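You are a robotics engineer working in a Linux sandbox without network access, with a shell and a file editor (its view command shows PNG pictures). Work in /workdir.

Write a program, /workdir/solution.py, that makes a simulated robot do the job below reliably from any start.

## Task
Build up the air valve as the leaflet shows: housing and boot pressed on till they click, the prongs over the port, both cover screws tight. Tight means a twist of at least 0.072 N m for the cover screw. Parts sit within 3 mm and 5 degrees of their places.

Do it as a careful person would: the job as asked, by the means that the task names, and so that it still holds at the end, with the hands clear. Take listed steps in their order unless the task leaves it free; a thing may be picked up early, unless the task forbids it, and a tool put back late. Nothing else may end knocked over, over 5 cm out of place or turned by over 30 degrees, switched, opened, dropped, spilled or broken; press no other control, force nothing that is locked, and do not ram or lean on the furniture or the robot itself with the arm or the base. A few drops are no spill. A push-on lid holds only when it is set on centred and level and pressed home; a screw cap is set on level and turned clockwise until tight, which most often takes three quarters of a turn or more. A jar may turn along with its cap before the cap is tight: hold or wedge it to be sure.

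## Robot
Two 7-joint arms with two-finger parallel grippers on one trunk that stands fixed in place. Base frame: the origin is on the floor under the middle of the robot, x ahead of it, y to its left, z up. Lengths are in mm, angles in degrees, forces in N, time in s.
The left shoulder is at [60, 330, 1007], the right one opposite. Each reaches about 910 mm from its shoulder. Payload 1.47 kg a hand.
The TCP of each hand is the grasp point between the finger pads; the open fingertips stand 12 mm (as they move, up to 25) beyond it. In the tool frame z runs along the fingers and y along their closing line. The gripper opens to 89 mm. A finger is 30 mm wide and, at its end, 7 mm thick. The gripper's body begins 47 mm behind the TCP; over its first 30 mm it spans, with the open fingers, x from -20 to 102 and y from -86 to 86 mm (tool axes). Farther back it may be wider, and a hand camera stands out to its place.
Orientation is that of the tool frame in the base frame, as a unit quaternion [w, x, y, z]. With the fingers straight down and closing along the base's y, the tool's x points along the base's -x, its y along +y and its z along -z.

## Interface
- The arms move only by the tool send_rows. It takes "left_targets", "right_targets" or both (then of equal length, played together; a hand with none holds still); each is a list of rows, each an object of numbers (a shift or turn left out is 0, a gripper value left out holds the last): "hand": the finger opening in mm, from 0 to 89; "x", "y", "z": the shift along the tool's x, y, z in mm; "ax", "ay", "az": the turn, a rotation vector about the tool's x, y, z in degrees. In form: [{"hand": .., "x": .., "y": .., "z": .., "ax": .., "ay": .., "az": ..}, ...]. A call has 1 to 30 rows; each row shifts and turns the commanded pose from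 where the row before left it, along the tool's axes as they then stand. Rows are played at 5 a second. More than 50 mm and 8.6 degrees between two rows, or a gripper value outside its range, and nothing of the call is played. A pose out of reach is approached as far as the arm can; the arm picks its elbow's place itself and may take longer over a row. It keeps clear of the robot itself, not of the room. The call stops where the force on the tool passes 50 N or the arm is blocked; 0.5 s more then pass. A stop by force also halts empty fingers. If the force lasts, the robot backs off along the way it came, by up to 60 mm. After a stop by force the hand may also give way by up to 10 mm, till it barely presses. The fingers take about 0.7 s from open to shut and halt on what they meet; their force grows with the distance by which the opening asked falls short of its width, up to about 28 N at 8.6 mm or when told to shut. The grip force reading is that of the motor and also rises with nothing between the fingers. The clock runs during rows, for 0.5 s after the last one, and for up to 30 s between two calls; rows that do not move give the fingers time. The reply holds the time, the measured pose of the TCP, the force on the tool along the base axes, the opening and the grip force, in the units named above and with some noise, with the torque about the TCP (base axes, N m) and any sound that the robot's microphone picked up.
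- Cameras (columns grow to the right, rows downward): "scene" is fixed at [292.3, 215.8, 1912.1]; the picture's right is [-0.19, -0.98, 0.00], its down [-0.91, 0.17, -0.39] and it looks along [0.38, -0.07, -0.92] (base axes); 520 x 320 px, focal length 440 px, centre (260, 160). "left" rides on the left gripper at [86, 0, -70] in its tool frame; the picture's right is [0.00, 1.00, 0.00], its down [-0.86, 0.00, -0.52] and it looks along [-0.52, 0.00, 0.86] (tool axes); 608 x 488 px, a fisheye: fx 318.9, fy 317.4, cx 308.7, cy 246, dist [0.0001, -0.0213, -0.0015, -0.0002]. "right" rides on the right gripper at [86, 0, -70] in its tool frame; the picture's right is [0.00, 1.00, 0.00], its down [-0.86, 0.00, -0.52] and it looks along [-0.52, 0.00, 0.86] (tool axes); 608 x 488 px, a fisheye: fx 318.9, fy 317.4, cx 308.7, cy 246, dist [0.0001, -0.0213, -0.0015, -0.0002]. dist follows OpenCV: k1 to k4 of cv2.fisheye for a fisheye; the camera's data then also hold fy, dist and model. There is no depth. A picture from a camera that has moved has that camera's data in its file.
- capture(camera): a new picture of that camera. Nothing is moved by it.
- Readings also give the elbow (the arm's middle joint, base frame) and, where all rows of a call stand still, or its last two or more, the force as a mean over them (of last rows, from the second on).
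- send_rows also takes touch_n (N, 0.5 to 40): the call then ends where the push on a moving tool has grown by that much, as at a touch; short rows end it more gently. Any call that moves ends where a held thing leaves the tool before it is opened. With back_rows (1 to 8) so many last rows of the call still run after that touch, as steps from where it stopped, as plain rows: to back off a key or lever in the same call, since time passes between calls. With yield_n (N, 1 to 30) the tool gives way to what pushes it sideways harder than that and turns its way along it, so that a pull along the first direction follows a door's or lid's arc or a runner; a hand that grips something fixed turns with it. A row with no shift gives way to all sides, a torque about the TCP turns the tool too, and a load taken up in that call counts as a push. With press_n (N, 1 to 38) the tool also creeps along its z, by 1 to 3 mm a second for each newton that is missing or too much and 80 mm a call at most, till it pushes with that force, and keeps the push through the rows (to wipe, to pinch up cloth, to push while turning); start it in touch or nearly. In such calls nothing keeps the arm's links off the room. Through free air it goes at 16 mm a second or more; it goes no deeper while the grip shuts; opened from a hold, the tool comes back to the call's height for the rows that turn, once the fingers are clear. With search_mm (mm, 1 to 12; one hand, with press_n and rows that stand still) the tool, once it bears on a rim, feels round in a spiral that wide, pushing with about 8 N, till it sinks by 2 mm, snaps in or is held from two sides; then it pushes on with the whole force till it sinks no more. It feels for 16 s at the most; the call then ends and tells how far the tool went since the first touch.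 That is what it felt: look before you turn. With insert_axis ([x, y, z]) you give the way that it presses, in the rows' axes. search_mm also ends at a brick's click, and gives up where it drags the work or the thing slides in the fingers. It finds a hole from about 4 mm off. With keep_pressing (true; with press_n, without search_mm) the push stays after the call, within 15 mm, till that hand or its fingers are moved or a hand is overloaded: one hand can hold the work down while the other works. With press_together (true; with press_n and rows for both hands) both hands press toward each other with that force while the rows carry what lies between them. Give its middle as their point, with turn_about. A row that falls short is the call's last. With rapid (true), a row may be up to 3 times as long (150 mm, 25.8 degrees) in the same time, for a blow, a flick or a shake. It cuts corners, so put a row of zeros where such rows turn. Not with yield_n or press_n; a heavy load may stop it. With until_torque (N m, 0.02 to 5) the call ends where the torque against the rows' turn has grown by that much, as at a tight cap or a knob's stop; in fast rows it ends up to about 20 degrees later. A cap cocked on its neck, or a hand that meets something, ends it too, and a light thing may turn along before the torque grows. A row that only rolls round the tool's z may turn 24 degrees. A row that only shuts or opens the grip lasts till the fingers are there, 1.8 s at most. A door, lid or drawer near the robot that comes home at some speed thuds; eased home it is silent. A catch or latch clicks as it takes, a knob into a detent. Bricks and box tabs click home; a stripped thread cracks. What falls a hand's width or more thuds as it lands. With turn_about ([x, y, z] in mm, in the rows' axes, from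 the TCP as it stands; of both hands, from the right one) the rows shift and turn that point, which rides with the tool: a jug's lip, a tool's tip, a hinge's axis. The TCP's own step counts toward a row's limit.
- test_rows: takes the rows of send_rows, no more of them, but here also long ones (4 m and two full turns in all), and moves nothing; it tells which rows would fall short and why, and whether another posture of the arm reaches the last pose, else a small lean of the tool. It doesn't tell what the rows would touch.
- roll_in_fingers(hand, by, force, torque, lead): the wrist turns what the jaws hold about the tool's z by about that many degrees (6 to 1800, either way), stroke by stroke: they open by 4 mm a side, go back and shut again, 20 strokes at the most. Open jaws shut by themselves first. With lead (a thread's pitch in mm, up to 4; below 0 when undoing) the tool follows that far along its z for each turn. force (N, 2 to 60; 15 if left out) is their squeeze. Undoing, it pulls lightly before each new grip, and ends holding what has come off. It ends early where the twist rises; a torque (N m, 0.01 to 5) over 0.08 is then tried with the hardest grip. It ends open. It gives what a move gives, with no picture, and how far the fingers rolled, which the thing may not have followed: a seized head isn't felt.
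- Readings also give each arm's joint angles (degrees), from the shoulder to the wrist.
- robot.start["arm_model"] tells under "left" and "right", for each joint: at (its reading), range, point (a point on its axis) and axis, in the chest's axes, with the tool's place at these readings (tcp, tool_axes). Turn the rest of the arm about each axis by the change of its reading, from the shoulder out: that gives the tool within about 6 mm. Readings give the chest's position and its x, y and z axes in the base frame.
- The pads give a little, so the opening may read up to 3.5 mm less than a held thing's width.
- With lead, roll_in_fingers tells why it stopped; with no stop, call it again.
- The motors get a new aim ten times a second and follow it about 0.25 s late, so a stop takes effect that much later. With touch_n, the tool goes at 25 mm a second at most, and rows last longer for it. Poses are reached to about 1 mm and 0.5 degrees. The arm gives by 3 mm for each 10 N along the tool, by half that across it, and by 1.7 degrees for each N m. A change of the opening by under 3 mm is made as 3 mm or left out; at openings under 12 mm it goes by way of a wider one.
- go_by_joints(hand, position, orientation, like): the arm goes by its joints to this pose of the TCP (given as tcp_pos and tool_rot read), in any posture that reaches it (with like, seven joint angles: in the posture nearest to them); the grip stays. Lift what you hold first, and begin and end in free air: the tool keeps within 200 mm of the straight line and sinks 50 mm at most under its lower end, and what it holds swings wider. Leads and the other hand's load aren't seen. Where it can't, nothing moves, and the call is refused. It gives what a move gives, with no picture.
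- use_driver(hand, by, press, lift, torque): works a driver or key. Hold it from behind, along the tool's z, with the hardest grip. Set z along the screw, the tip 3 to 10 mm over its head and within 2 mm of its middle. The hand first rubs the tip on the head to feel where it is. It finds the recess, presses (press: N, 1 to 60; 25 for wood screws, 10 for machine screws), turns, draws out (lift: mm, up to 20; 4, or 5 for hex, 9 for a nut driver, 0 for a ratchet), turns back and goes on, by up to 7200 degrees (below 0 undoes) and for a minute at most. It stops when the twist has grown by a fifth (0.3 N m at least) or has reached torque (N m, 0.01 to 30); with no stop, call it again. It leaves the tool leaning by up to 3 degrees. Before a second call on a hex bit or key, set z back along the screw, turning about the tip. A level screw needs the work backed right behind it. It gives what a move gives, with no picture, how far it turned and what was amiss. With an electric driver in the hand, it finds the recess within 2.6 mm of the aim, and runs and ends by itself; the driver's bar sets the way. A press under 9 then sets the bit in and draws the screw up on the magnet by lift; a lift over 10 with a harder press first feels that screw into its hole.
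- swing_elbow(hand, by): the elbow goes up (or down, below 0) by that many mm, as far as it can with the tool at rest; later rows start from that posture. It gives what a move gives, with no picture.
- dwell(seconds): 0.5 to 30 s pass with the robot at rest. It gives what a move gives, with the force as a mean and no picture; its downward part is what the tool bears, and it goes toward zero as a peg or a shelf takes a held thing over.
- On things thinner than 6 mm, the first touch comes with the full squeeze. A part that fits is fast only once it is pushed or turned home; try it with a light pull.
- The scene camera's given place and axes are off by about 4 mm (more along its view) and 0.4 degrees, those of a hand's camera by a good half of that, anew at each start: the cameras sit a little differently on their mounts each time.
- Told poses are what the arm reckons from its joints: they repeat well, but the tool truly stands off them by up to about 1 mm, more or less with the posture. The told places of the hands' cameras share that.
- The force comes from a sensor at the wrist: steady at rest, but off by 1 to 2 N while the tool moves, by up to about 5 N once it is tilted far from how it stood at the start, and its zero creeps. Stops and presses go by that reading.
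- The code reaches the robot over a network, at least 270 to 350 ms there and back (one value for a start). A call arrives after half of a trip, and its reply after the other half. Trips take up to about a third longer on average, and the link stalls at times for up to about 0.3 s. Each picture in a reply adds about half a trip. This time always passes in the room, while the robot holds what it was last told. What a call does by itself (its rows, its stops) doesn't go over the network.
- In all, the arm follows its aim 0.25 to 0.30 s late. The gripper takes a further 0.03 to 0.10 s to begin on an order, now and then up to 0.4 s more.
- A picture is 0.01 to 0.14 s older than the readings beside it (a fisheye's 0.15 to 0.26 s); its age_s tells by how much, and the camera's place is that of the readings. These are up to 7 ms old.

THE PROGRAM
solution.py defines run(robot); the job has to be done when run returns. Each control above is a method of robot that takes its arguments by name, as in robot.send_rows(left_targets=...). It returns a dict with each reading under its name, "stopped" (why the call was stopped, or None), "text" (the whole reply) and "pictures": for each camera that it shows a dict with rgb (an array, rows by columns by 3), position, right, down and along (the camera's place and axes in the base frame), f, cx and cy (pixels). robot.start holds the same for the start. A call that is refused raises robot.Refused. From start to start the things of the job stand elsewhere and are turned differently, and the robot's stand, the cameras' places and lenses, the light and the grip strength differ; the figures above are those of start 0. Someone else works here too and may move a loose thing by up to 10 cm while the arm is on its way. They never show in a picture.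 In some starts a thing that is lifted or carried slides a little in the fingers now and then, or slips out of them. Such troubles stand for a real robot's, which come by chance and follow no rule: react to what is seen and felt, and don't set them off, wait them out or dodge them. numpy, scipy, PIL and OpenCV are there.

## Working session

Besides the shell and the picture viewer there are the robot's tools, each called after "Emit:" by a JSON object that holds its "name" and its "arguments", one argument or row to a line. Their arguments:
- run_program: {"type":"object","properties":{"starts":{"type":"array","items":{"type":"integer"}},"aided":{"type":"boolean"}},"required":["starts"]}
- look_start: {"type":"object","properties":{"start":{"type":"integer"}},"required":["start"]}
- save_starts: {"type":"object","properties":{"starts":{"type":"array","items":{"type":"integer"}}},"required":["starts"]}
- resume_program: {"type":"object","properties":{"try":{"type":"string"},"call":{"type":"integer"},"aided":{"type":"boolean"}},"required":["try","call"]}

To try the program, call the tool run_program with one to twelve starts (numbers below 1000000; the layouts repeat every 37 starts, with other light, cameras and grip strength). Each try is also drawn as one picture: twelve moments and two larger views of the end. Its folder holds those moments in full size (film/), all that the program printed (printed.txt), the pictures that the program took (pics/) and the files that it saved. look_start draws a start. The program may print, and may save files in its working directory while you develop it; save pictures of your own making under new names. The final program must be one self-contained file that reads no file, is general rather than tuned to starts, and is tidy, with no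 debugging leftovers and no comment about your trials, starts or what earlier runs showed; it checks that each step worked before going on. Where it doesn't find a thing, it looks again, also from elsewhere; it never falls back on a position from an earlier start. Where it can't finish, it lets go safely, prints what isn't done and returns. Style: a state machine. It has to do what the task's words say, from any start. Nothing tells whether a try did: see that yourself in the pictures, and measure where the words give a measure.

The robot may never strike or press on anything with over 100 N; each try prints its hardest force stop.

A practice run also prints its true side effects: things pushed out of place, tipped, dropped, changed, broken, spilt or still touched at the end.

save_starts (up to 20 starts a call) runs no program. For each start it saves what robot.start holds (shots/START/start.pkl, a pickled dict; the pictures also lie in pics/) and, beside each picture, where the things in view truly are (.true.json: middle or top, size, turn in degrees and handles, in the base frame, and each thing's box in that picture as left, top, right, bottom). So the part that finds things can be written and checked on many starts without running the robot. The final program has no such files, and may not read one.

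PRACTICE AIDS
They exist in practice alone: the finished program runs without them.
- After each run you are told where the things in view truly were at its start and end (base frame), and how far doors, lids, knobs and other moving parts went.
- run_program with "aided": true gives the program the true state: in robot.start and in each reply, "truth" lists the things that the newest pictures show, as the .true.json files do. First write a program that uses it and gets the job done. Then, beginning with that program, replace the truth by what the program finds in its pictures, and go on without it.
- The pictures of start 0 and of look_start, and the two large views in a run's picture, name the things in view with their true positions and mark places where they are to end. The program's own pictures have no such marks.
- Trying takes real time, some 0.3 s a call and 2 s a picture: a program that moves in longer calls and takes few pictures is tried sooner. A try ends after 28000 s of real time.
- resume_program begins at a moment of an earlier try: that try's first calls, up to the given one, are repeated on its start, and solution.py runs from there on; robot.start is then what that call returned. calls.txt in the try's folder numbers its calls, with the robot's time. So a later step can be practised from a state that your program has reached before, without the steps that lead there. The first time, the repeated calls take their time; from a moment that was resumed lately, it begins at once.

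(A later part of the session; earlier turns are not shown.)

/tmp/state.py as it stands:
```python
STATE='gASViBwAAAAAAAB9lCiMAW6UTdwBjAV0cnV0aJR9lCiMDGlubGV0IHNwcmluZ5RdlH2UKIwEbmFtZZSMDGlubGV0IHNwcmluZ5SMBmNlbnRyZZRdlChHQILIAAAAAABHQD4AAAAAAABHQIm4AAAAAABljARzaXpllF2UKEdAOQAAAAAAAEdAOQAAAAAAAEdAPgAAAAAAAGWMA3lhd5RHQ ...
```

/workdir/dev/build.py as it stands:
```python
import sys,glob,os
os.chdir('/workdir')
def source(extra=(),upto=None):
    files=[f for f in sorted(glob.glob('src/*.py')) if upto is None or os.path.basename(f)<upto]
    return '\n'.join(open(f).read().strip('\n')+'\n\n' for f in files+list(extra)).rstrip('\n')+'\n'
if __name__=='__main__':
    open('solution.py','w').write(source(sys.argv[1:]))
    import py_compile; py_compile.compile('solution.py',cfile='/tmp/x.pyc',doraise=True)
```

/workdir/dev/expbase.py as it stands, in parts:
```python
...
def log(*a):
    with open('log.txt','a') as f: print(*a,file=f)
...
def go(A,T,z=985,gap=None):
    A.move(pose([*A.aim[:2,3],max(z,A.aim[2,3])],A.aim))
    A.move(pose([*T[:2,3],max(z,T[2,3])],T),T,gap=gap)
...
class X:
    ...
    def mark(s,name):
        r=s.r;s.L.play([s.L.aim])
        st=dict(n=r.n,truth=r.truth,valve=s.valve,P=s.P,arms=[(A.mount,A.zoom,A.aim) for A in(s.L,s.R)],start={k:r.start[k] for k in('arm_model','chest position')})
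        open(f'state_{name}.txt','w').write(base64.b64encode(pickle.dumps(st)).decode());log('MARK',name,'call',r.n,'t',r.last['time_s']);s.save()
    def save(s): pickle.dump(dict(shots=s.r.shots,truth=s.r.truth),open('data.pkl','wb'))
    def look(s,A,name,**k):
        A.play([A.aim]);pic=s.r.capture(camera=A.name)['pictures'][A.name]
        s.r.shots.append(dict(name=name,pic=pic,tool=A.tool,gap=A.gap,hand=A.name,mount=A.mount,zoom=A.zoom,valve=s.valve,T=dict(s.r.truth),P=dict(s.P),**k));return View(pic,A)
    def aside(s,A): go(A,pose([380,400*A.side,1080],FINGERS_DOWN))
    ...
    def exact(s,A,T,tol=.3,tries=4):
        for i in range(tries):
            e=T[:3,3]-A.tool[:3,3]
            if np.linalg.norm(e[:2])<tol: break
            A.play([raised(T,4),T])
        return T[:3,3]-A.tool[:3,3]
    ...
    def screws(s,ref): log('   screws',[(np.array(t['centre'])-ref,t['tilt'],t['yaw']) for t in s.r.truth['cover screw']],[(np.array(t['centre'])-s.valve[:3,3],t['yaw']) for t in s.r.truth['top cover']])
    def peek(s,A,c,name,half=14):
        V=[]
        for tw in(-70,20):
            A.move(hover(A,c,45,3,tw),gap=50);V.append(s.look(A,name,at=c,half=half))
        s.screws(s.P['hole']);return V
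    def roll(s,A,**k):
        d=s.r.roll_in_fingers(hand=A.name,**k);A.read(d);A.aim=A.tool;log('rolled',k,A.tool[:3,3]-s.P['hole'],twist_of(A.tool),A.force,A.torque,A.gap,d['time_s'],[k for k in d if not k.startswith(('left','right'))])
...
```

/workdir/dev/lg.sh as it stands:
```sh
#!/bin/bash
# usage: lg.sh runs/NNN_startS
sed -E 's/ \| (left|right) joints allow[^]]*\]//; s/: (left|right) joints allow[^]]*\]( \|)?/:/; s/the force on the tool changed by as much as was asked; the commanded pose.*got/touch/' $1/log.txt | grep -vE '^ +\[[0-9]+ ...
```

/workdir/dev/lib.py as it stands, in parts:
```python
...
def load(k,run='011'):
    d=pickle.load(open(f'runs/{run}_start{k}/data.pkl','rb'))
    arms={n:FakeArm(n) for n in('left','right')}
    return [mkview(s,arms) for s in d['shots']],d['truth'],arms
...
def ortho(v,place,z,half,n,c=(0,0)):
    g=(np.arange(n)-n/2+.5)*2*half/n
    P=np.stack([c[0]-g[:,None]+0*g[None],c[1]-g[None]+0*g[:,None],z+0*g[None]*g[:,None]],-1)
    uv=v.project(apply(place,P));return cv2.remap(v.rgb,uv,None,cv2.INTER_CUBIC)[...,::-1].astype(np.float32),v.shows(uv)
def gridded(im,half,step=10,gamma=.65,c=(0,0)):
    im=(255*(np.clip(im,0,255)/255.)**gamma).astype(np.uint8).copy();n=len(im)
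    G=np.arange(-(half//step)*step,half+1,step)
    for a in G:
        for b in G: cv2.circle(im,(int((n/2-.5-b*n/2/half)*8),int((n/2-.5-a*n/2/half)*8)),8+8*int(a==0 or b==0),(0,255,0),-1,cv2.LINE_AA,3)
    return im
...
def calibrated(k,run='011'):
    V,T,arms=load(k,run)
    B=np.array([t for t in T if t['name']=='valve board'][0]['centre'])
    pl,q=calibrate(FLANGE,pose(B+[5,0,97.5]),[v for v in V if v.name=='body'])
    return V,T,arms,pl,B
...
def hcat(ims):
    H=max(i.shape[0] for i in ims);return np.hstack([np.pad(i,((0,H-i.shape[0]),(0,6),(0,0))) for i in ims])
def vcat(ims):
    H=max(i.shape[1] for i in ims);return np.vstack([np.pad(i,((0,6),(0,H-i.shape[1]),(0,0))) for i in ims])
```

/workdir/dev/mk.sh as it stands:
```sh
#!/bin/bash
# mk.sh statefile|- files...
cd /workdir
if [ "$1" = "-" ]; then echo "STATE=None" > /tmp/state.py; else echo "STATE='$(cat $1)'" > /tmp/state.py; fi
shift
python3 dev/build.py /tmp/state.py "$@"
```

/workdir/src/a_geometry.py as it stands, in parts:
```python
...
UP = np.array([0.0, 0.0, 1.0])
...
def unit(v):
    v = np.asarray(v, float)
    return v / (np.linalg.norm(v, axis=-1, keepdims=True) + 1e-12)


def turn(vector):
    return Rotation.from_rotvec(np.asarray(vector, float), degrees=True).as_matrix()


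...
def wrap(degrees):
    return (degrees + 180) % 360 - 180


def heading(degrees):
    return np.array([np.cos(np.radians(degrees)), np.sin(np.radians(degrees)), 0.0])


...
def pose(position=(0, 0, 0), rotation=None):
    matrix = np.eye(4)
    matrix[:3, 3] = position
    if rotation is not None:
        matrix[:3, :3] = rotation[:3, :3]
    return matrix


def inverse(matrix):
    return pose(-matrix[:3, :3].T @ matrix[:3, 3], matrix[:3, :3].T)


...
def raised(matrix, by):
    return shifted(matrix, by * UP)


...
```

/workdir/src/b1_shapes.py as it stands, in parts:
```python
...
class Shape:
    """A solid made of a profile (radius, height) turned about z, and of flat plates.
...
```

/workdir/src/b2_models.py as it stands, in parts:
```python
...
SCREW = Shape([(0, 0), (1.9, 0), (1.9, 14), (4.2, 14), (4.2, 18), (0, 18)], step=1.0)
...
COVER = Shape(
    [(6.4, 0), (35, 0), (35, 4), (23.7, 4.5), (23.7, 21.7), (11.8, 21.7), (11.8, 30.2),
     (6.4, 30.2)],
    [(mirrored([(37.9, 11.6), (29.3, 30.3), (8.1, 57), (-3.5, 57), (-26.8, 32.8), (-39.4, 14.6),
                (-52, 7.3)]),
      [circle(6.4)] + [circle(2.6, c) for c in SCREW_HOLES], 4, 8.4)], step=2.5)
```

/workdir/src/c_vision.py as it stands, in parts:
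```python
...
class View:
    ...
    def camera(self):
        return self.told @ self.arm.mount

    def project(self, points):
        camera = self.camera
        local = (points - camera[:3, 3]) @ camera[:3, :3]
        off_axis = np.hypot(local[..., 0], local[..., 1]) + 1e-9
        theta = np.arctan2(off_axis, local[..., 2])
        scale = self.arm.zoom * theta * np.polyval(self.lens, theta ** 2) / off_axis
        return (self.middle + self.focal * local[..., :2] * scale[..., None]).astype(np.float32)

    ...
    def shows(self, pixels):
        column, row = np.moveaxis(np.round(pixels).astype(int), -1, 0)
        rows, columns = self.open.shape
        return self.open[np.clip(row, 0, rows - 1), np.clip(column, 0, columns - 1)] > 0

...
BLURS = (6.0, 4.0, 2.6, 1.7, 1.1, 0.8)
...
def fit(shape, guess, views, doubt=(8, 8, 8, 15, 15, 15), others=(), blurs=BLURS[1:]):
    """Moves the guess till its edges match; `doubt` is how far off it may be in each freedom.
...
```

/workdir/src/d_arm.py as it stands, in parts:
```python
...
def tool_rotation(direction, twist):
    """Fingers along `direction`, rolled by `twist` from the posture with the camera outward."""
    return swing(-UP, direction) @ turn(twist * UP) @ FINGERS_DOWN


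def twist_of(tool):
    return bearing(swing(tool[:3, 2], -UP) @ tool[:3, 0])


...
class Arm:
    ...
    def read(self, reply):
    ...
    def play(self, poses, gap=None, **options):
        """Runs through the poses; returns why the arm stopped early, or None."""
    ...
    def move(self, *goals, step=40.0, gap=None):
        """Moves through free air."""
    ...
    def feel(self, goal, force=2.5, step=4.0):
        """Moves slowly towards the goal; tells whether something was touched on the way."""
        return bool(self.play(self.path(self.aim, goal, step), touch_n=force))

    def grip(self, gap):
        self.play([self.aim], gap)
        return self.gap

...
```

Emit:
{"name": "resume_program", "arguments": {
  "try": "018_start35",
  "call": 476,
  "aided": true
}}

```text
start 35: the program ran to its end; ended at 1030 s after 48 calls; force stops 0; side effects: none; picture: runs/020_start35/film.png
truly, at the start (base frame, mm): inlet spring middle [741.0, 264.0, 755.0], turned 26.0 degrees; inlet poppet middle [497.0, 18.0, 770.0], turned 29.0 degrees; fibre gasket middle [540.0, 345.0, 761.0], turned -90.0 degrees; piston spring middle [605.0, 289.0, 770.0], turned 175.0 degrees; valve piston middle [632.0, 415.0, 763.0], turned -118.0 degrees; rubber buffer middle [657.0, -222.0, 759.0], turned -90.0 degrees; thrust ring middle [657.0, -288.0, 762.0], turned -90.0 degrees; top cover middle [643.0, -120.0, 767.0], turned -90.0 degrees; plunger middle [595.0, -222.0, 771.0], turned -90.0 degrees; piston housing middle [637.0, 195.0, 780.0], turned -90.0 degrees; dust boot middle [605.0, -360.0, 750.0], turned -33.0 degrees; cross screwdriver middle [520.0, -195.0, 767.0], turned -90.0 degrees; mounted air valve middle [593.0, 30.0, 802.0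], turned -90.0 degrees; valve board middle [595.0, 30.0, 752.0], turned -90.0 degrees
truly, at the end (base frame, mm): fibre gasket middle [600.0, 30.0, 851.0], turned -120.0 degrees; valve piston middle [600.0, 30.0, 888.0], turned -156.0 degrees; top cover middle [593.0, 29.0, 912.0], turned -90.0 degrees; plunger middle [595.0, -222.0, 771.0], turned -90.0 degrees; piston housing middle [597.0, 30.0, 872.0], turned -90.0 degrees; cover screw middle [603.0, 76.0, 900.0], turned 91.0 degrees; cover screw middle [709.0, 106.0, 743.0], turned 0.0 degrees; dust boot middle [605.0, -360.0, 750.0], turned -33.0 degrees; mounted air valve middle [593.0, 30.0, 802.0], turned -90.0 degrees; valve board middle [595.0, 30.0, 752.0], turned -90.0 degrees; valve leaflet middle [884.0, 27.0, 873.0], turned -88.0 degrees; cross screwdriver middle [520.0, -195.0, 767.0], turned -90.0 degrees
```

```bash
cd /workdir; dev/lg.sh runs/020_start35 220
```

```text
      [477] roll_in_fingers: fingers rolled: 1.0 | strokes: 2 | stopped: the twist at the wrist rose to the torque asked for
rolled {'by': 720, 'lead': 0.7, 'torque': 0.078} [ 0.1  -0.48 31.09] -16.09812340334901 [-0.2  0.4 -1. ] [-0.07 -0.03 -0.03] 14.7 904.3 ['stopped', 'text', 'time_s', 'chest position', 'chest axes', 'fingers rolled', 'str
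   screws [(array([-0.4 , -1.18,  0.69]), 0, 103.0), (array([ 106.6 ,   28.82, -156.31]), 80, 0.0)] [(array([-7.08, -1.6 , 62.59]), -90.0)]
gripped 8.7 [ 0.   -0.01  0.  ] [-0.4  0.7 -1. ]
0 -18.41593810743886 [ 0.03 -0.02  0.03] [ 0.4  0.3 -1.1]
1 -20.978779620853658 [-0.04 -0.06  0.04] [ 0.1  0.2 -0.8]
   screws [(array([-0.4 , -1.18,  0.69]), 0, 101.0), (array([ 106.6 ,   28.82, -156.31]), 80, 0.0)] [(array([-7.08, -1.6 , 62.59]), -90.0)]
2 -23.541252018020835 [-0.01 -0.03  0.03] [ 0.2  0.3 -1. ]
3 -25.877621251753816 [-0.05  0.    0.04] [-0.6  0.8 -1.1]
   screws [(array([-0.4 , -1.18,  0.69]), 0, 99.0), (array([ 106.6 ,   28.82, -156.31]), 80, 0.0)] [(array([-7.08, -1.6 , 62.59]), -90.0)]
4 -28.711569994053033 [-0.04 -0.06  0.03] [-0.3  0.8 -1.1]
5 -30.962371855647017 [-0.05  0.03  0.03] [-0.3  0.7 -0.8]
   screws [(array([-0.4 , -1.18,  0.69]), 0, 98.0), (array([ 106.6 ,   28.82, -156.31]), 80, 0.0)] [(array([-7.08, -1.6 , 62.59]), -90.0)]
6 -33.60709603877957 [-0.01  0.03  0.02] [-0.1  0.3 -0.4]
7 -35.8911261011783 [-0.04 -0.01  0.02] [-0.3  0.6 -1. ]
   screws [(array([-0.4 , -1.18,  0.69]), 0, 97.0), (array([ 106.6 ,   28.82, -156.31]), 80, 0.0)] [(array([-7.08, -1.6 , 62.59]), -90.0)]
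   screws [(array([-0.4 , -1.18,  0.69]), 0, 97.0), (array([ 106.6 ,   28.82, -156.31]), 80, 0.0)] [(array([-7.08, -1.6 , 62.59]), -90.0)]
      [510] roll_in_fingers: fingers rolled: 180.0 | strokes: 4
rolled {'by': 180, 'lead': 0.7, 'torque': 0.1} [-0.1  -0.28 30.89] -50.92669012374323 [-0.2  0.4 -1. ] [-0.06 -0.02 -0.02] 14.7 965.3 ['stopped', 'text', 'time_s', 'chest position', 'chest axes', 'fingers rolled', 'strok
   screws [(array([-0.4 , -1.18,  0.69]), 0, 95.0), (array([ 106.6 ,   28.82, -156.31]), 80, 0.0)] [(array([-7.08, -1.6 , 62.59]), -90.0)]
      [513] roll_in_fingers: fingers rolled: 180.0 | strokes: 3
rolled {'by': 180, 'lead': 0.7, 'torque': 0.14} [-0.4  -0.28 31.29] -50.823201451945245 [-0.1  0.7 -1.1] [-0.12 -0.03 -0.03] 15.6 986.3 ['stopped', 'text', 'time_s', 'chest position', 'chest axes', 'fingers rolled', 'str
   screws [(array([-0.4 , -1.18,  0.69]), 0, 93.0), (array([ 106.6 ,   28.82, -156.31]), 80, 0.0)] [(array([-7.08, -1.6 , 62.59]), -90.0)]
      [516] roll_in_fingers: fingers rolled: 180.0 | strokes: 3
rolled {'by': 180, 'lead': 0.7, 'torque': 0.2} [ 0.2  -0.88 31.39] -50.92669012374322 [-0.1  0.5 -1.2] [-0.1  -0.01 -0.02] 14.5 1007.1 ['stopped', 'text', 'time_s', 'chest position', 'chest axes', 'fingers rolled', 'stro
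   screws [(array([-0.4 , -1.18,  0.69]), 0, 92.0), (array([ 106.6 ,   28.82, -156.31]), 80, 0.0)] [(array([-7.08, -1.6 , 62.59]), -90.0)]
      [519] roll_in_fingers: fingers rolled: 180.0 | strokes: 3
rolled {'by': 180, 'lead': 0.7, 'torque': 0.3} [ 0.2  -0.88 31.39] -50.823201451945245 [-0.1  0.6 -1. ] [-0.08 -0.02 -0.02] 14.5 1025.6 ['stopped', 'text', 'time_s', 'chest position', 'chest axes', 'fingers rolled', 'str
   screws [(array([ 0.6 , -1.18,  0.69]), 0, 91.0), (array([ 106.6 ,   28.82, -156.31]), 80, 0.0)] [(array([-7.08, -1.6 , 62.59]), -90.0)]
```

```bash
cd /workdir; cat > dev/e1.py <<'E'
def run(robot):
    x=X(robot,STATE);A=x.L
    try:
        hole=x.P['hole']
        def spin(n,step,**k):
            t=twist_of(A.tool);d=x.r.send_rows(left_targets=[dict(az=step)]*n,**k);A.read(d);A.aim=A.tool
            log('spin',k,'turned',round(wrap(t-twist_of(A.tool)),1),'tq',A.torque,'grasp',d['left_grasp_force'],A.gap,bool(d['stopped']))
        def yaw():
            x.look(A,'rolled');log('    yaw',x.r.truth['cover screw'][0]['yaw'],x.r.truth['cover screw'][0]['centre'])
        log({k:v for k,v in x.r.start.items() if k not in('pictures','truth','arm_model','text')})
        T=pose(A.tool[:3,3],tool_rotation(-UP,90))
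        spin(8,20);A.move(pose(T[:3,3],A.aim));spin(1,-1);log(twist_of(A.tool));yaw()
        for tq in(.02,.03):
            spin(10,-3,until_torque=tq)
        A.move(T);x.exact(A,T)
        for tq in(.03,.04,.05,.06,.07,.08,.09,.1,.12,.15):
            A.grip(0);spin(10,2,until_torque=tq);A.grip(15);yaw()
        A.play([raised(A.aim,30)]);x.look(A,'check rolled',at=hole+UP*8,half=20);log(x.r.truth['cover screw'],x.r.truth['cross screwdriver'])
    finally: x.save()
E
dev/mk.sh runs/018_start35/state_rolled.txt dev/expbase.py dev/e1.py
```

```text
(no output)
```

Emit:
{"name": "resume_program", "arguments": {
  "try": "018_start35",
  "call": 476,
  "aided": true
}}

```text
start 35: the program ran to its end; ended at 979 s after 65 calls; force stops 0; side effects: none; picture: runs/021_start35/film.png
truly, at the start (base frame, mm): inlet spring middle [741.0, 264.0, 755.0], turned 26.0 degrees; inlet poppet middle [497.0, 18.0, 770.0], turned 29.0 degrees; fibre gasket middle [540.0, 345.0, 761.0], turned -90.0 degrees; piston spring middle [605.0, 289.0, 770.0], turned 175.0 degrees; valve piston middle [632.0, 415.0, 763.0], turned -118.0 degrees; rubber buffer middle [657.0, -222.0, 759.0], turned -90.0 degrees; thrust ring middle [657.0, -288.0, 762.0], turned -90.0 degrees; top cover middle [643.0, -120.0, 767.0], turned -90.0 degrees; plunger middle [595.0, -222.0, 771.0], turned -90.0 degrees; piston housing middle [637.0, 195.0, 780.0], turned -90.0 degrees; dust boot middle [605.0, -360.0, 750.0], turned -33.0 degrees; cross screwdriver middle [520.0, -195.0, 767.0], turned -90.0 degrees; mounted air valve middle [593.0, 30.0, 802.0], turned -90.0 degrees; valve board middle [595.0, 30.0, 752.0], turned -90.0 degrees
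truly, at the end (base frame, mm): fibre gasket middle [600.0, 30.0, 851.0], turned -120.0 degrees; top cover middle [594.0, 29.0, 912.0], turned -90.0 degrees; plunger middle [595.0, -222.0, 771.0], turned -90.0 degrees; piston housing middle [597.0, 30.0, 872.0], turned -90.0 degrees; cover screw middle [603.0, 77.0, 900.0], turned 118.0 degrees; cover screw middle [709.0, 106.0, 743.0], turned 0.0 degrees; dust boot middle [605.0, -360.0, 750.0], turned -33.0 degrees; mounted air valve middle [594.0, 30.0, 802.0], turned -90.0 degrees; valve board middle [595.0, 30.0, 752.0], turned -90.0 degrees; valve leaflet middle [884.0, 27.0, 873.0], turned -88.0 degrees; cross screwdriver middle [520.0, -195.0, 767.0], turned -90.0 degrees
```

```bash
cd /workdir; dev/lg.sh runs/021_start35 900
```

```text
{'chest position': [-0.1, -0.0, 1007.0], 'stopped': None, 'time_s': 885.2, 'left_tcp_pos': [602.2, 77.0, 930.4], 'left_tool_rot': [0.002, 0.008, 1.0, 0.004], 'left_ft_force': [0.0, 0.7, -0.4], 'left_mean force': [0.0, 0.69, -0.42], 'left_ft_torque': [-0.08, -0.03, -0.02], 'left_finger_gap': 14.7, 'left_grasp_force': 0.1, 'left_joint angles': [-0.4, 30.3, 33.2, 87.0, -17.8, 67.9, -145.0], 'left_elbow': [246.1, 303.0, 1237.9], 'right_tcp_pos': [380.5, -400.2, 1080.0], 'right_tool_rot': [0.001, 1.0, 0.0, 0.001], 'right_ft_force': [-0.5, 0.1, 0.3], 'right_mean force': [-0.25, 0.17, 0.26], 'right_ft_torque': [-0.01, -0.07, -0.01], 'right_finger_gap': 88.8, 'right_grasp_force': 0.1, 'right_joint angles': [-141.3, 38.8, 144.7, 124.6, -21.3, 88.6, 10.3], 'right_elbow': [-38.0, -448.1, 1261.9], "left joints allow a turn about the tool's z of": [40.0, -340.0], 'chest axes': [[1.0, 0.0, 0.0], [0.0,
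      [477] send_rows: left hand out of reach, approached as far as the arm can: row 3 (row 3: joint 7 at its end (1 is at the shoulder); short by 1.0 mm and 4.0 degrees)
spin {} turned 56.7 tq [-0.14  0.01 -0.02] grasp 0.1 14.7 False
spin {} turned -0.7 tq [-0.12 -0.04 -0.05] grasp 0.2 14.7 False
123.53819634122593
    yaw 118.0 [602.0, 76.0, 900.0]
      [482] send_rows: stopped in row 4 (left hand): the torque grew by the amount asked; the commanded pose is now the measured one
spin {'until_torque': 0.02} turned -9.9 tq [-0.08  0.   -0.03] grasp 0.2 14.7 True
spin {'until_torque': 0.03} turned -29.7 tq [-0.1  -0.02 -0.03] grasp 0.1 14.7 False
      [484] send_rows: left hand out of reach, approached as far as the arm can: row 6 (row 6: joint 7 at its end (1 is at the shoulder); short by 1.0 mm and 3.0 degrees)
      [485] send_rows: left hand out of reach, approached as far as the arm can: row 1 (row 1: joint 7 at its end (1 is at the shoulder); short by 4.0 mm and 8.0 degrees)
      [486] send_rows: left hand out of reach, approached as far as the arm can: row 1 (row 1: joint 7 at its end (1 is at the shoulder); short by 4.0 mm and 8.0 degrees)
      [487] send_rows: left hand out of reach, approached as far as the arm can: row 1 (row 1: joint 7 at its end (1 is at the shoulder); short by 4.0 mm and 8.0 degrees)
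      [488] send_rows: left hand out of reach, approached as far as the arm can: row 1 (row 1: joint 7 at its end (1 is at the shoulder); short by 4.0 mm and 8.0 degrees)
spin {'until_torque': 0.03} turned -0.0 tq [-0.1  -0.01 -0.04] grasp 28.1 8.7 False
    yaw 118.0 [602.0, 77.0, 900.0]
spin {'until_torque': 0.04} turned 0.0 tq [-0.09 -0.02 -0.06] grasp 27.9 8.7 False
    yaw 118.0 [603.0, 76.0, 900.0]
spin {'until_torque': 0.05} turned 0.0 tq [-0.1  -0.04 -0.02] grasp 28.0 8.7 False
    yaw 118.0 [603.0, 76.0, 900.0]
spin {'until_torque': 0.06} turned 0.0 tq [-0.07 -0.02 -0.03] grasp 27.8 8.7 False
    yaw 118.0 [603.0, 76.0, 900.0]
spin {'until_torque': 0.07} turned 0.0 tq [-0.15  0.03 -0.04] grasp 28.2 8.7 False
    yaw 118.0 [603.0, 77.0, 900.0]
spin {'until_torque': 0.08} turned -0.2 tq [-0.11 -0.04 -0.03] grasp 27.9 8.7 False
    yaw 118.0 [603.0, 77.0, 900.0]
spin {'until_torque': 0.09} turned 0.2 tq [-0.14 -0.09 -0.04] grasp 28.2 8.7 False
    yaw 118.0 [603.0, 77.0, 900.0]
spin {'until_torque': 0.1} turned 0.0 tq [-0.15 -0.05 -0.03] grasp 27.4 8.7 False
    yaw 118.0 [603.0, 77.0, 900.0]
spin {'until_torque': 0.12} turned 0.0 tq [-0.12  0.02 -0.03] grasp 27.7 8.7 False
    yaw 118.0 [603.0, 77.0, 900.0]
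spin {'until_torque': 0.15} turned 0.0 tq [-0.07 -0.03 -0.03] grasp 27.7 8.7 False
    yaw 118.0 [603.0, 77.0, 900.0]
      [539] send_rows: left hand out of reach, approached as far as the arm can: row 1 (row 1: joint 7 at its end (1 is at the shoulder); short by 20.0 mm and 0.0 degrees)
[{'name': 'cover screw', 'centre': [603.0, 77.0, 900.0], 'size': [9.0, 9.0, 18.0], 'yaw': 118.0, 'tilt': 0, 'foot_top_z': [891.0, 909.0]}, {'name': 'cover screw', 'centre': [709.0, 106.0, 743.0], 'size': [9.0, 9.0, 18.0], 'yaw': 0.0, 'tilt': 80, 'foot_top_z': [736.0, 751.0]}] [{'name': 'cross screwdriver', 'centre': [520.0, -195.0, 767.0], 'size': [204.0, 34.0, 31.0], 'yaw': -90.0, 'tilt': 0, 'foot_top_z': [752.0, 783.0], 'handles': [[520.0, -138.0, 767.0]]}]
```

```bash
cd /workdir; python3 - <<'E'
s=open('dev/e1.py').read()
s=s.replace("spin(8,20);A.move","A.play([raised(A.aim,8)]);spin(12,-20);A.move").replace("A.move(pose(T[:3,3],A.aim))","A.move(pose(T[:3,3]+UP*8,A.aim))").replace("A.move(T);x.exact","A.move(raised(T,8),T);x.exact")
s=s.replace("        log({k:v for k,v in x.r.start.items() if k not in('pictures','truth','arm_model','text')})\n","")
open('dev/e1.py','w').write(s)
E
dev/mk.sh runs/018_start35/state_rolled.txt dev/expbase.py dev/e1.py
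```

```text
(no output)
```

Emit:
{"name": "resume_program", "arguments": {
  "try": "018_start35",
  "call": 476,
  "aided": true
}}

```text
start 35: the program ran to its end; ended at 972 s after 66 calls; force stops 0; side effects: none; picture: runs/022_start35/film.png
truly, at the start (base frame, mm): inlet spring middle [741.0, 264.0, 755.0], turned 26.0 degrees; inlet poppet middle [497.0, 18.0, 770.0], turned 29.0 degrees; fibre gasket middle [540.0, 345.0, 761.0], turned -90.0 degrees; piston spring middle [605.0, 289.0, 770.0], turned 175.0 degrees; valve piston middle [632.0, 415.0, 763.0], turned -118.0 degrees; rubber buffer middle [657.0, -222.0, 759.0], turned -90.0 degrees; thrust ring middle [657.0, -288.0, 762.0], turned -90.0 degrees; top cover middle [643.0, -120.0, 767.0], turned -90.0 degrees; plunger middle [595.0, -222.0, 771.0], turned -90.0 degrees; piston housing middle [637.0, 195.0, 780.0], turned -90.0 degrees; dust boot middle [605.0, -360.0, 750.0], turned -33.0 degrees; cross screwdriver middle [520.0, -195.0, 767.0], turned -90.0 degrees; mounted air valve middle [593.0, 30.0, 802.0], turned -90.0 degrees; valve board middle [595.0, 30.0, 752.0], turned -90.0 degrees
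truly, at the end (base frame, mm): fibre gasket middle [600.0, 30.0, 851.0], turned -120.0 degrees; top cover middle [593.0, 29.0, 912.0], turned -90.0 degrees; plunger middle [595.0, -222.0, 771.0], turned -90.0 degrees; piston housing middle [597.0, 30.0, 872.0], turned -90.0 degrees; cover screw middle [602.0, 77.0, 900.0], turned 97.0 degrees; cover screw middle [709.0, 106.0, 743.0], turned 0.0 degrees; dust boot middle [605.0, -360.0, 750.0], turned -33.0 degrees; mounted air valve middle [593.0, 30.0, 802.0], turned -90.0 degrees; valve board middle [595.0, 30.0, 752.0], turned -90.0 degrees; valve leaflet middle [884.0, 27.0, 873.0], turned -88.0 degrees; cross screwdriver middle [520.0, -195.0, 767.0], turned -90.0 degrees
```

```bash
cd /workdir; dev/lg.sh runs/022_start35 200
```

```text
spin {} turned 120.0 tq [-0.08 -0.03 -0.02] grasp 0.2 14.7 False
spin {} turned -1.0 tq [-0.1  -0.03 -0.02] grasp 0.1 14.7 False
59.90216528246083
    yaw 118.0 [602.0, 76.0, 900.0]
spin {'until_torque': 0.02} turned -29.9 tq [-0.09 -0.03 -0.02] grasp 0.0 14.7 False
spin {'until_torque': 0.03} turned -30.1 tq [-0.09 -0.03 -0.03] grasp 0.0 14.7 False
      [491] send_rows: stopped in row 2 (left hand): the torque grew by the amount asked; the commanded pose is now the measured one
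spin {'until_torque': 0.03} turned 1.0 tq [-0.09  0.   -0.05] grasp 28.0 8.7 True
    yaw 117.0 [602.0, 77.0, 900.0]
      [496] send_rows: stopped in row 3 (left hand): the torque grew by the amount asked; the commanded pose is now the measured one
spin {'until_torque': 0.04} turned 1.9 tq [-0.13 -0.02 -0.03] grasp 28.5 8.7 True
    yaw 116.0 [602.0, 77.0, 900.0]
      [501] send_rows: stopped in row 2 (left hand): the torque grew by the amount asked; the commanded pose is now the measured one
spin {'until_torque': 0.05} turned 0.9 tq [-0.13 -0.04 -0.05] grasp 27.7 8.7 True
    yaw 115.0 [602.0, 77.0, 900.0]
      [506] send_rows: stopped in row 3 (left hand): the torque grew by the amount asked; the commanded pose is now the measured one
spin {'until_torque': 0.06} turned 4.1 tq [-0.16 -0.03 -0.04] grasp 28.4 8.7 True
    yaw 111.0 [602.0, 77.0, 900.0]
      [511] send_rows: stopped in row 4 (left hand): the torque grew by the amount asked; the commanded pose is now the measured one
spin {'until_torque': 0.07} turned 5.5 tq [-0.09 -0.02 -0.05] grasp 27.7 8.7 True
    yaw 106.0 [602.0, 77.0, 900.0]
      [516] send_rows: stopped in row 3 (left hand): the torque grew by the amount asked; the commanded pose is now the measured one
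spin {'until_torque': 0.08} turned 2.0 tq [-0.12 -0.04 -0.05] grasp 27.9 8.7 True
    yaw 105.0 [602.0, 76.0, 900.0]
      [521] send_rows: stopped in row 3 (left hand): the torque grew by the amount asked; the commanded pose is now the measured one
spin {'until_torque': 0.09} turned 1.2 tq [-0.15 -0.03 -0.05] grasp 27.8 8.7 True
    yaw 104.0 [602.0, 76.0, 900.0]
      [526] send_rows: stopped in row 3 (left hand): the torque grew by the amount asked; the commanded pose is now the measured one
spin {'until_torque': 0.1} turned 1.6 tq [-0.14 -0.06 -0.03] grasp 27.8 8.7 True
    yaw 103.0 [602.0, 76.0, 900.0]
spin {'until_torque': 0.12} turned 20.1 tq [-0.11 -0.04  0.04] grasp 28.3 8.7 False
    yaw 97.0 [602.0, 77.0, 900.0]
spin {'until_torque': 0.15} turned 20.0 tq [-0.13 -0.03  0.02] grasp 28.2 8.7 False
    yaw 97.0 [602.0, 77.0, 900.0]
[{'name': 'cover screw', 'centre': [602.0, 77.0, 900.0], 'size': [9.0, 9.0, 18.0], 'yaw': 97.0, 'tilt': 0, 'foot_top_z': [891.0, 909.0]}, {'name': 'cover screw', 'centre': [709.0, 106.0, 743.0], 'size
```

```bash
cd /workdir
cat > solution.py <<'E'
def run(robot):
    d=robot.send_rows(left_targets=[dict(hand=0)]*10,right_targets=[dict(hand=0)]*10)
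    open('log.txt','w').write(str((d['left_grasp_force'],d['right_grasp_force'],d['left_finger_gap']))+'\n')
E
python3 - <<'E'
import pickle
for k in range(0,40,4):
    s=pickle.load(open(f'/workdir/shots/{k}/start.pkl','rb'))
    if k==0: print([x for x in s.keys()]);print(s['text'][:1500])
E
```

```text
['stopped', 'text', 'time_s', 'left_tcp_pos', 'left_tool_rot', 'left_ft_force', 'left_ft_torque', 'left_finger_gap', 'left_grasp_force', 'left_joint angles', 'left_elbow', 'right_tcp_pos', 'right_tool_rot', 'right_ft_force', 'right_ft_torque', 'right_finger_gap', 'right_grasp_force', 'right_joint angles', 'right_elbow', 'chest position', 'chest axes', 'pictures', 'arm_model']
time_s: 0.0
left_tcp_pos: [390.9, 247.5, 1050.7]
left_tool_rot: [0.002, -0.001, 1.0, 0.0]
left_ft_force: [0.0, 0.0, 0.0]
left_ft_torque: [0.0, 0.0, 0.0]
left_finger_gap: 88.9
left_grasp_force: 0.0
left_joint angles: [81.0, -46.0, -46.2, 126.7, -31.4, 89.0, -134.3]
left_elbow: [68.1, 519.0, 1236.9]
right_tcp_pos: [402.6, -537.5, 1067.1]
right_tool_rot: [0.001, 0.001, 1.0, -0.001]
right_ft_force: [0.0, 0.0, 0.0]
right_ft_torque: [0.0, 0.0, 0.0]
right_finger_gap: 88.9
right_grasp_force: 0.0
right_joint angles: [-49.7, -16.0, 15.9, 116.4, 4.4, 79.0, 144.9]
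right_elbow: [49.9, -296.0, 1302.9]
chest position: [0.1, 0.1, 1007.0]
chest axes: [[1.0, 0.0, 0.0], [0.0, 1.0, 0.0], [0.0, 0.0, 1.0]]
```

Emit:
{"name": "run_program", "arguments": {
  "starts": [1,2,6,7,8,9]
}}

```text
start 1: the program ran to its end; ended at 4 s after 1 calls; force stops 0; side effects: none; picture: runs/023_start1/film.png
truly, at the start (base frame, mm): inlet spring middle [776.0, 351.0, 752.0], turned 92.0 degrees; inlet poppet middle [600.0, 222.0, 770.0], turned -80.0 degrees; fibre gasket middle [590.0, 395.0, 761.0], turned -90.0 degrees; piston spring middle [748.0, 455.0, 758.0], turned 43.0 degrees; valve piston middle [695.0, 380.0, 775.0], turned -90.0 degrees; rubber buffer middle [707.0, -172.0, 759.0], turned -90.0 degrees; thrust ring middle [707.0, -238.0, 762.0], turned -90.0 degrees; top cover middle [692.0, -70.0, 767.0], turned -90.0 degrees; plunger middle [645.0, -172.0, 771.0], turned -90.0 degrees; piston housing middle [768.0, 238.0, 775.0], turned -88.0 degrees; cover screw middle [568.0, -7.0, 755.0], turned 171.0 degrees; dust boot middle [638.0, -316.0, 750.0], turned -102.0 degrees; cross screwdriver middle [570.0, -145.0, 767.0], turned -90.0 degrees; mounted air valve middle [643.0, 80.0, 802.0], turned -90.0 degrees; valve board middle [645.0, 80.0, 752.0], turned -90.0 degrees
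truly, at the end (base frame, mm): inlet spring middle [776.0, 351.0, 752.0], turned 92.0 degrees; inlet poppet middle [600.0, 222.0, 770.0], turned -80.0 degrees; fibre gasket middle [590.0, 395.0, 761.0], turned -90.0 degrees; piston spring middle [748.0, 455.0, 758.0], turned 43.0 degrees; valve piston middle [695.0, 380.0, 775.0], turned -90.0 degrees; rubber buffer middle [707.0, -172.0, 759.0], turned -90.0 degrees; thrust ring middle [707.0, -238.0, 762.0], turned -90.0 degrees; top cover middle [692.0, -70.0, 767.0], turned -90.0 degrees; plunger middle [645.0, -172.0, 771.0], turned -90.0 degrees; piston housing middle [768.0, 238.0, 775.0], turned -88.0 degrees; cover screw middle [568.0, -7.0, 755.0], turned 171.0 degrees; dust boot middle [638.0, -316.0, 750.0], turned -102.0 degrees; cross screwdriver middle [570.0, -145.0, 767.0], turned -90.0 degrees; mounted air valve middle [643.0, 80.0, 802.0], turned -90.0 degrees; valve board middle [645.0, 80.0, 752.0], turned -90.0 degrees

start 2: the program ran to its end; ended at 4 s after 1 calls; force stops 0; side effects: none; picture: runs/023_start2/film.png
truly, at the start (base frame, mm): inlet spring middle [609.0, 304.0, 767.0], turned -112.0 degrees; inlet poppet middle [598.0, 201.0, 770.0], turned 82.0 degrees; fibre gasket middle [640.0, 445.0, 761.0], turned -90.0 degrees; piston spring middle [728.0, 521.0, 758.0], turned -11.0 degrees; valve piston middle [789.0, 438.0, 775.0], turned 38.0 degrees; rubber buffer middle [656.0, -250.0, 747.0], turned -38.0 degrees; thrust ring middle [757.0, -188.0, 762.0], turned -90.0 degrees; top cover middle [761.0, -33.0, 767.0], turned 93.0 degrees; plunger middle [695.0, -122.0, 771.0], turned -90.0 degrees; piston housing middle [737.0, 295.0, 780.0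], turned -90.0 degrees; cover screw middle [560.0, 276.0, 743.0], turned -89.0 degrees; dust boot middle [692.0, -188.0, 762.0], turned -90.0 degrees; cross screwdriver middle [620.0, -95.0, 767.0], turned -90.0 degrees; mounted air valve middle [693.0, 130.0, 802.0], turned -90.0 degrees; valve board middle [695.0, 130.0, 752.0], turned -90.0 degrees
truly, at the end (base frame, mm): inlet spring middle [609.0, 304.0, 767.0], turned -112.0 degrees; inlet poppet middle [598.0, 201.0, 770.0], turned 82.0 degrees; fibre gasket middle [640.0, 445.0, 761.0], turned -90.0 degrees; piston spring middle [728.0, 521.0, 758.0], turned -11.0 degrees; valve piston middle [789.0, 438.0, 775.0], turned 38.0 degrees; rubber buffer middle [656.0, -250.0, 747.0], turned -38.0 degrees; thrust ring middle [757.0, -188.0, 762.0], turned -90.0 degrees; top cover middle [761.0, -33.0, 767.0], turned 93.0 degrees; plunger middle [695.0, -122.0, 771.0], turned -90.0 degrees; piston housing middle [737.0, 295.0, 780.0], turned -90.0 degrees; cover screw middle [560.0, 276.0, 743.0], turned -89.0 degrees; dust boot middle [692.0, -188.0, 762.0], turned -90.0 degrees; cross screwdriver middle [620.0, -95.0, 767.0], turned -90.0 degrees; mounted air valve middle [693.0, 130.0, 802.0], turned -90.0 degrees; valve board middle [695.0, 130.0, 752.0], turned -90.0 degrees

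start 6: the program ran to its end; ended at 4 s after 1 calls; force stops 0; side effects: none; picture: runs/023_start6/film.png
truly, at the start (base frame, mm): inlet spring middle [535.0, 304.0, 755.0], turned 79.0 degrees; inlet poppet middle [475.0, 77.0, 770.0], turned 14.0 degrees; fibre gasket middle [490.0, 245.0, 761.0], turned -90.0 degrees; piston spring middle [496.0, 144.0, 770.0], turned 144.0 degrees; valve piston middle [663.0, 277.0, 763.0], turned 171.0 degrees; rubber buffer middle [524.0, -423.0, 759.0], turned 7.0 degrees; thrust ring middle [607.0, -388.0, 762.0], turned -90.0 degrees; top cover middle [593.0, -220.0, 767.0], turned -90.0 degrees; plunger middle [545.0, -322.0, 771.0], turned -90.0 degrees; piston housing middle [627.0, 95.0, 780.0], turned -142.0 degrees; cover screw middle [407.0, -245.0, 743.0], turned -112.0 degrees; dust boot middle [586.0, -443.0, 757.0], turned 97.0 degrees; cross screwdriver middle [470.0, -295.0, 767.0], turned -90.0 degrees; mounted air valve middle [543.0, -70.0, 802.0], turned -90.0 degrees; valve board middle [545.0, -70.0, 752.0], turned -90.0 degrees
truly, at the end (base frame, mm): inlet spring middle [535.0, 304.0, 755.0], turned 79.0 degrees; inlet poppet middle [475.0, 77.0, 770.0], turned 14.0 degrees; fibre gasket middle [490.0, 245.0, 761.0], turned -90.0 degrees; piston spring middle [496.0, 144.0, 770.0], turned 144.0 degrees; valve piston middle [663.0, 277.0, 763.0], turned 171.0 degrees; rubber buffer middle [524.0, -423.0, 759.0], turned 7.0 degrees; thrust ring middle [607.0, -388.0, 762.0], turned -90.0 degrees; top cover middle [593.0, -220.0, 767.0], turned -90.0 degrees; plunger middle [545.0, -322.0, 771.0], turned -90.0 degrees; piston housing middle [627.0, 95.0, 780.0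], turned -142.0 degrees; cover screw middle [407.0, -245.0, 743.0], turned -112.0 degrees; dust boot middle [586.0, -443.0, 757.0], turned 97.0 degrees; cross screwdriver middle [470.0, -295.0, 767.0], turned -90.0 degrees; mounted air valve middle [543.0, -70.0, 802.0], turned -90.0 degrees; valve board middle [545.0, -70.0, 752.0], turned -90.0 degrees

start 7: the program ran to its end; ended at 4 s after 1 calls; force stops 0; side effects: none; picture: runs/023_start7/film.png
truly, at the start (base frame, mm): inlet spring middle [740.0, 221.0, 755.0], turned -141.0 degrees; inlet poppet middle [533.0, 142.0, 770.0], turned -90.0 degrees; fibre gasket middle [540.0, 345.0, 761.0], turned -90.0 degrees; piston spring middle [463.0, 204.0, 754.0], turned -87.0 degrees; valve piston middle [712.0, 329.0, 763.0], turned -19.0 degrees; rubber buffer middle [585.0, -358.0, 747.0], turned 163.0 degrees; thrust ring middle [657.0, -288.0, 762.0], turned -90.0 degrees; top cover middle [643.0, -120.0, 767.0], turned -90.0 degrees; plunger middle [595.0, -222.0, 771.0], turned -90.0 degrees; piston housing middle [637.0, 195.0, 780.0], turned -90.0 degrees; cover screw middle [465.0, -65.0, 743.0], turned 130.0 degrees; dust boot middle [644.0, -352.0, 750.0], turned 52.0 degrees; cross screwdriver middle [520.0, -195.0, 767.0], turned -90.0 degrees; mounted air valve middle [593.0, 30.0, 802.0], turned -90.0 degrees; valve board middle [595.0, 30.0, 752.0], turned -90.0 degrees
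truly, at the end (base frame, mm): inlet spring middle [740.0, 221.0, 755.0], turned -141.0 degrees; inlet poppet middle [533.0, 142.0, 770.0], turned -90.0 degrees; fibre gasket middle [540.0, 345.0, 761.0], turned -90.0 degrees; piston spring middle [463.0, 204.0, 754.0], turned -87.0 degrees; valve piston middle [712.0, 329.0, 763.0], turned -19.0 degrees; rubber buffer middle [585.0, -358.0, 747.0], turned 163.0 degrees; thrust ring middle [657.0, -288.0, 762.0], turned -90.0 degrees; top cover middle [643.0, -120.0, 767.0], turned -90.0 degrees; plunger middle [595.0, -222.0, 771.0], turned -90.0 degrees; piston housing middle [637.0, 195.0, 780.0], turned -90.0 degrees; cover screw middle [465.0, -65.0, 743.0], turned 130.0 degrees; dust boot middle [644.0, -352.0, 750.0], turned 52.0 degrees; cross screwdriver middle [520.0, -195.0, 767.0], turned -90.0 degrees; mounted air valve middle [593.0, 30.0, 802.0], turned -90.0 degrees; valve board middle [595.0, 30.0, 752.0], turned -90.0 degrees

start 8: the program ran to its end; ended at 4 s after 1 calls; force stops 0; side effects: none; picture: runs/023_start8/film.png
truly, at the start (base frame, mm): inlet spring middle [478.0, 363.0, 755.0], turned -7.0 degrees; inlet poppet middle [452.0, 25.0, 770.0], turned -118.0 degrees; fibre gasket middle [490.0, 295.0, 761.0], turned -90.0 degrees; piston spring middle [690.0, 308.0, 758.0], turned -149.0 degrees; valve piston middle [576.0, 370.0, 763.0], turned -102.0 degrees; rubber buffer middle [593.0, -260.0, 759.0], turned 77.0 degrees; thrust ring middle [607.0, -338.0, 762.0], turned -90.0 degrees; top cover middle [593.0, -170.0, 767.0], turned -90.0 degrees; plunger middle [545.0, -272.0, 771.0], turned -90.0 degrees; piston housing middle [587.0, 145.0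, 780.0], turned -90.0 degrees; cover screw middle [404.0, -231.0, 743.0], turned -140.0 degrees; dust boot middle [535.0, -398.0, 750.0], turned 92.0 degrees; cross screwdriver middle [470.0, -245.0, 767.0], turned -90.0 degrees; mounted air valve middle [543.0, -20.0, 802.0], turned -90.0 degrees; valve board middle [545.0, -20.0, 752.0], turned -90.0 degrees
truly, at the end (base frame, mm): inlet spring middle [478.0, 363.0, 755.0], turned -7.0 degrees; inlet poppet middle [452.0, 25.0, 770.0], turned -118.0 degrees; fibre gasket middle [490.0, 295.0, 761.0], turned -90.0 degrees; piston spring middle [690.0, 308.0, 758.0], turned -149.0 degrees; valve piston middle [576.0, 370.0, 763.0], turned -102.0 degrees; rubber buffer middle [593.0, -260.0, 759.0], turned 77.0 degrees; thrust ring middle [607.0, -338.0, 762.0], turned -90.0 degrees; top cover middle [593.0, -170.0, 767.0], turned -90.0 degrees; plunger middle [545.0, -272.0, 771.0], turned -90.0 degrees; piston housing middle [587.0, 145.0, 780.0], turned -90.0 degrees; cover screw middle [404.0, -231.0, 743.0], turned -140.0 degrees; dust boot middle [535.0, -398.0, 750.0], turned 92.0 degrees; cross screwdriver middle [470.0, -245.0, 767.0], turned -90.0 degrees; mounted air valve middle [543.0, -20.0, 802.0], turned -90.0 degrees; valve board middle [545.0, -20.0, 752.0], turned -90.0 degrees

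start 9: the program ran to its end; ended at 4 s after 1 calls; force stops 0; side effects: none; picture: runs/023_start9/film.png
truly, at the start (base frame, mm): inlet spring middle [550.0, 111.0, 767.0], turned 28.0 degrees; inlet poppet middle [583.0, 42.0, 770.0], turned -90.0 degrees; fibre gasket middle [590.0, 245.0, 761.0], turned -90.0 degrees; piston spring middle [557.0, 323.0, 758.0], turned -64.0 degrees; valve piston middle [797.0, 215.0, 763.0], turned 69.0 degrees; rubber buffer middle [649.0, -362.0, 759.0], turned 9.0 degrees; thrust ring middle [707.0, -388.0, 762.0], turned -90.0 degrees; top cover middle [693.0, -220.0, 767.0], turned -90.0 degrees; plunger middle [645.0, -322.0, 771.0], turned -90.0 degrees; piston housing middle [687.0, 95.0, 780.0], turned -90.0 degrees; cover screw middle [567.0, -123.0, 755.0], turned -87.0 degrees; dust boot middle [605.0, -446.0, 756.0], turned -49.0 degrees; mounted air valve middle [643.0, -70.0, 802.0], turned -90.0 degrees; cross screwdriver middle [570.0, -295.0, 767.0], turned -90.0 degrees; valve board middle [645.0, -70.0, 752.0], turned -90.0 degrees
truly, at the end (base frame, mm): inlet spring middle [550.0, 111.0, 767.0], turned 28.0 degrees; inlet poppet middle [583.0, 42.0, 770.0], turned -90.0 degrees; fibre gasket middle [590.0, 245.0, 761.0], turned -90.0 degrees; piston spring middle [557.0, 323.0, 758.0], turned -64.0 degrees; valve piston middle [797.0, 215.0, 763.0], turned 69.0 degrees; rubber buffer middle [649.0, -362.0, 759.0], turned 9.0 degrees; thrust ring middle [707.0, -388.0, 762.0], turned -90.0 degrees; top cover middle [693.0, -220.0, 767.0], turned -90.0 degrees; plunger middle [645.0, -322.0, 771.0], turned -90.0 degrees; piston housing middle [687.0, 95.0, 780.0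], turned -90.0 degrees; cover screw middle [567.0, -123.0, 755.0], turned -87.0 degrees; dust boot middle [605.0, -446.0, 756.0], turned -49.0 degrees; mounted air valve middle [643.0, -70.0, 802.0], turned -90.0 degrees; cross screwdriver middle [570.0, -295.0, 767.0], turned -90.0 degrees; valve board middle [645.0, -70.0, 752.0], turned -90.0 degrees
```

```bash
cd /workdir; cat runs/023_*/log.txt
```

```text
(19.7, 23.1, 0.0)
(20.5, 19.5, 0.0)
(20.1, 20.4, 0.0)
(19.3, 22.1, 0.0)
(23.1, 22.4, 0.0)
(20.1, 22.7, 0.0)
```

```bash
cd /workdir; cat > /tmp/t.py <<'E'
exec(open('/workdir/dev/lib.py').read())
V,T,arms,pl,B=calibrated(1)
c=B+[-75,-225,15]
L=[]
for v in V:
    p=np.array([c+[0,y,0] for y in(-100,0,100)])
    if v.shows(v.project(p)).sum()>=2: L.append((np.linalg.norm(v.camera[:3,3]-c),v))
L.sort(key=lambda a:a[0]);ims=[]
for d,v in L[:4]:
    im,_=ortho(v,pose(c),0,110,660);ims.append(gridded(im,110)[220:440]);print(d,v.name)
cv2.imwrite('v/a.png',vcat([hcat(ims[:2]),hcat(ims[2:])]))
E
python3 /tmp/t.py
```

```text
214.62918896652883 plunger
216.7144537913875 rubber buffer
225.15411253515012 dust boot
239.1887769904045 plunger
```

View /workdir/v/a.png

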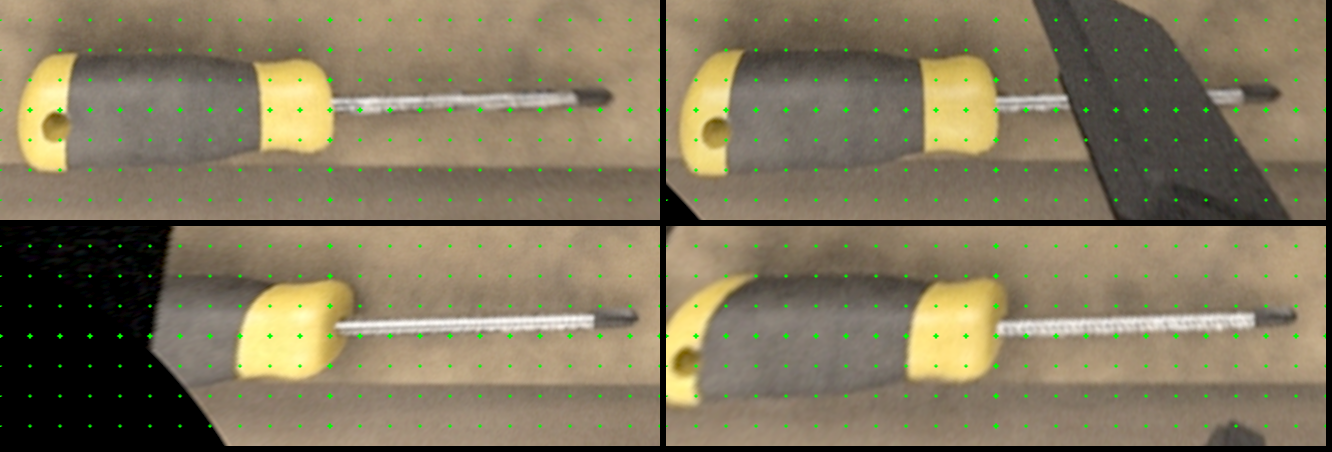

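```bash
cd /workdir; cat > dev/e1.py <<'E'
DRV=Shape([(0,0),(1,0),(2.5,5),(2.5,70),(0,70)],step=1.5)
def joints(x,A,T,like):
    q=Rotation.from_matrix(T[:3,:3]).as_quat()
    A.read(x.r.go_by_joints(hand=A.name,position=T[:3,3].tolist(),orientation=[q[3],*q[:3]],like=like));A.aim=A.tool;log(A.reply[A.name+'_joint angles'],A.tool[:3,3]-T[:3,3])
def run(robot):
    x=X(robot,STATE);A=x.L;R=x.R
    try:
        hole=x.P['hole']
        x.roll(A,by=720,lead=0.7,torque=0.078)
        A.grip(0);A.play([A.aim@pose((0,0,0),turn([0,0,a])) for a in range(2,32,2)]);A.grip(15);x.look(A,'r');x.screws(hole)
        A.move(raised(A.aim,40));V=x.peek(A,hole+UP*6,'check screw')
        p,q=fit(SCREW,pose(hole-UP*9),V,doubt=(2,2,2,1,1,1),others=[(COVER,x.P['cover'])],blurs=BLURS[2:]);log('screw',p[:3,3]-hole,q.mean());x.P['screw']=p
        x.aside(A)
        T=pose([520,-150,781],tool_rotation(-UP,90));go(R,raised(T,30),985,55);log(R.feel(T,3),R.grip(0));R.move(raised(R.aim,10),step=4);R.move(raised(R.aim,250))
        T=pose([540,-60,1130],tool_rotation(heading(60),60));joints(x,R,T,[20,10,0,120,40,-55,-20])
        T=pose(hole+UP*(147+40),T);R.move(raised(T,40),T)
        G=R.tool@pose([-147,0,14],turn([0,90,0]));V=[]
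        for b in(-20,-100):
            d=unit(heading(b)-UP*1.3);Rr=tool_rotation(d,b);go(A,pose(hole+UP*45-Rr@[20,0,110],Rr),1000,89);V.append(x.look(A,'check tip',at=hole+UP*45,half=45))
        p,q=fit(DRV,G,V,doubt=(5,5,5,3,3,3),blurs=BLURS);x.P['drv']=inverse(R.tool)@p;log('driver',x.P['drv'][:3,3],x.P['drv'][:3,2],q.mean())
        x.mark('driver')
    finally: x.save()
E
dev/mk.sh runs/018_start35/state_rolled.txt dev/expbase.py dev/e1.py
```

```text
(no output)
```

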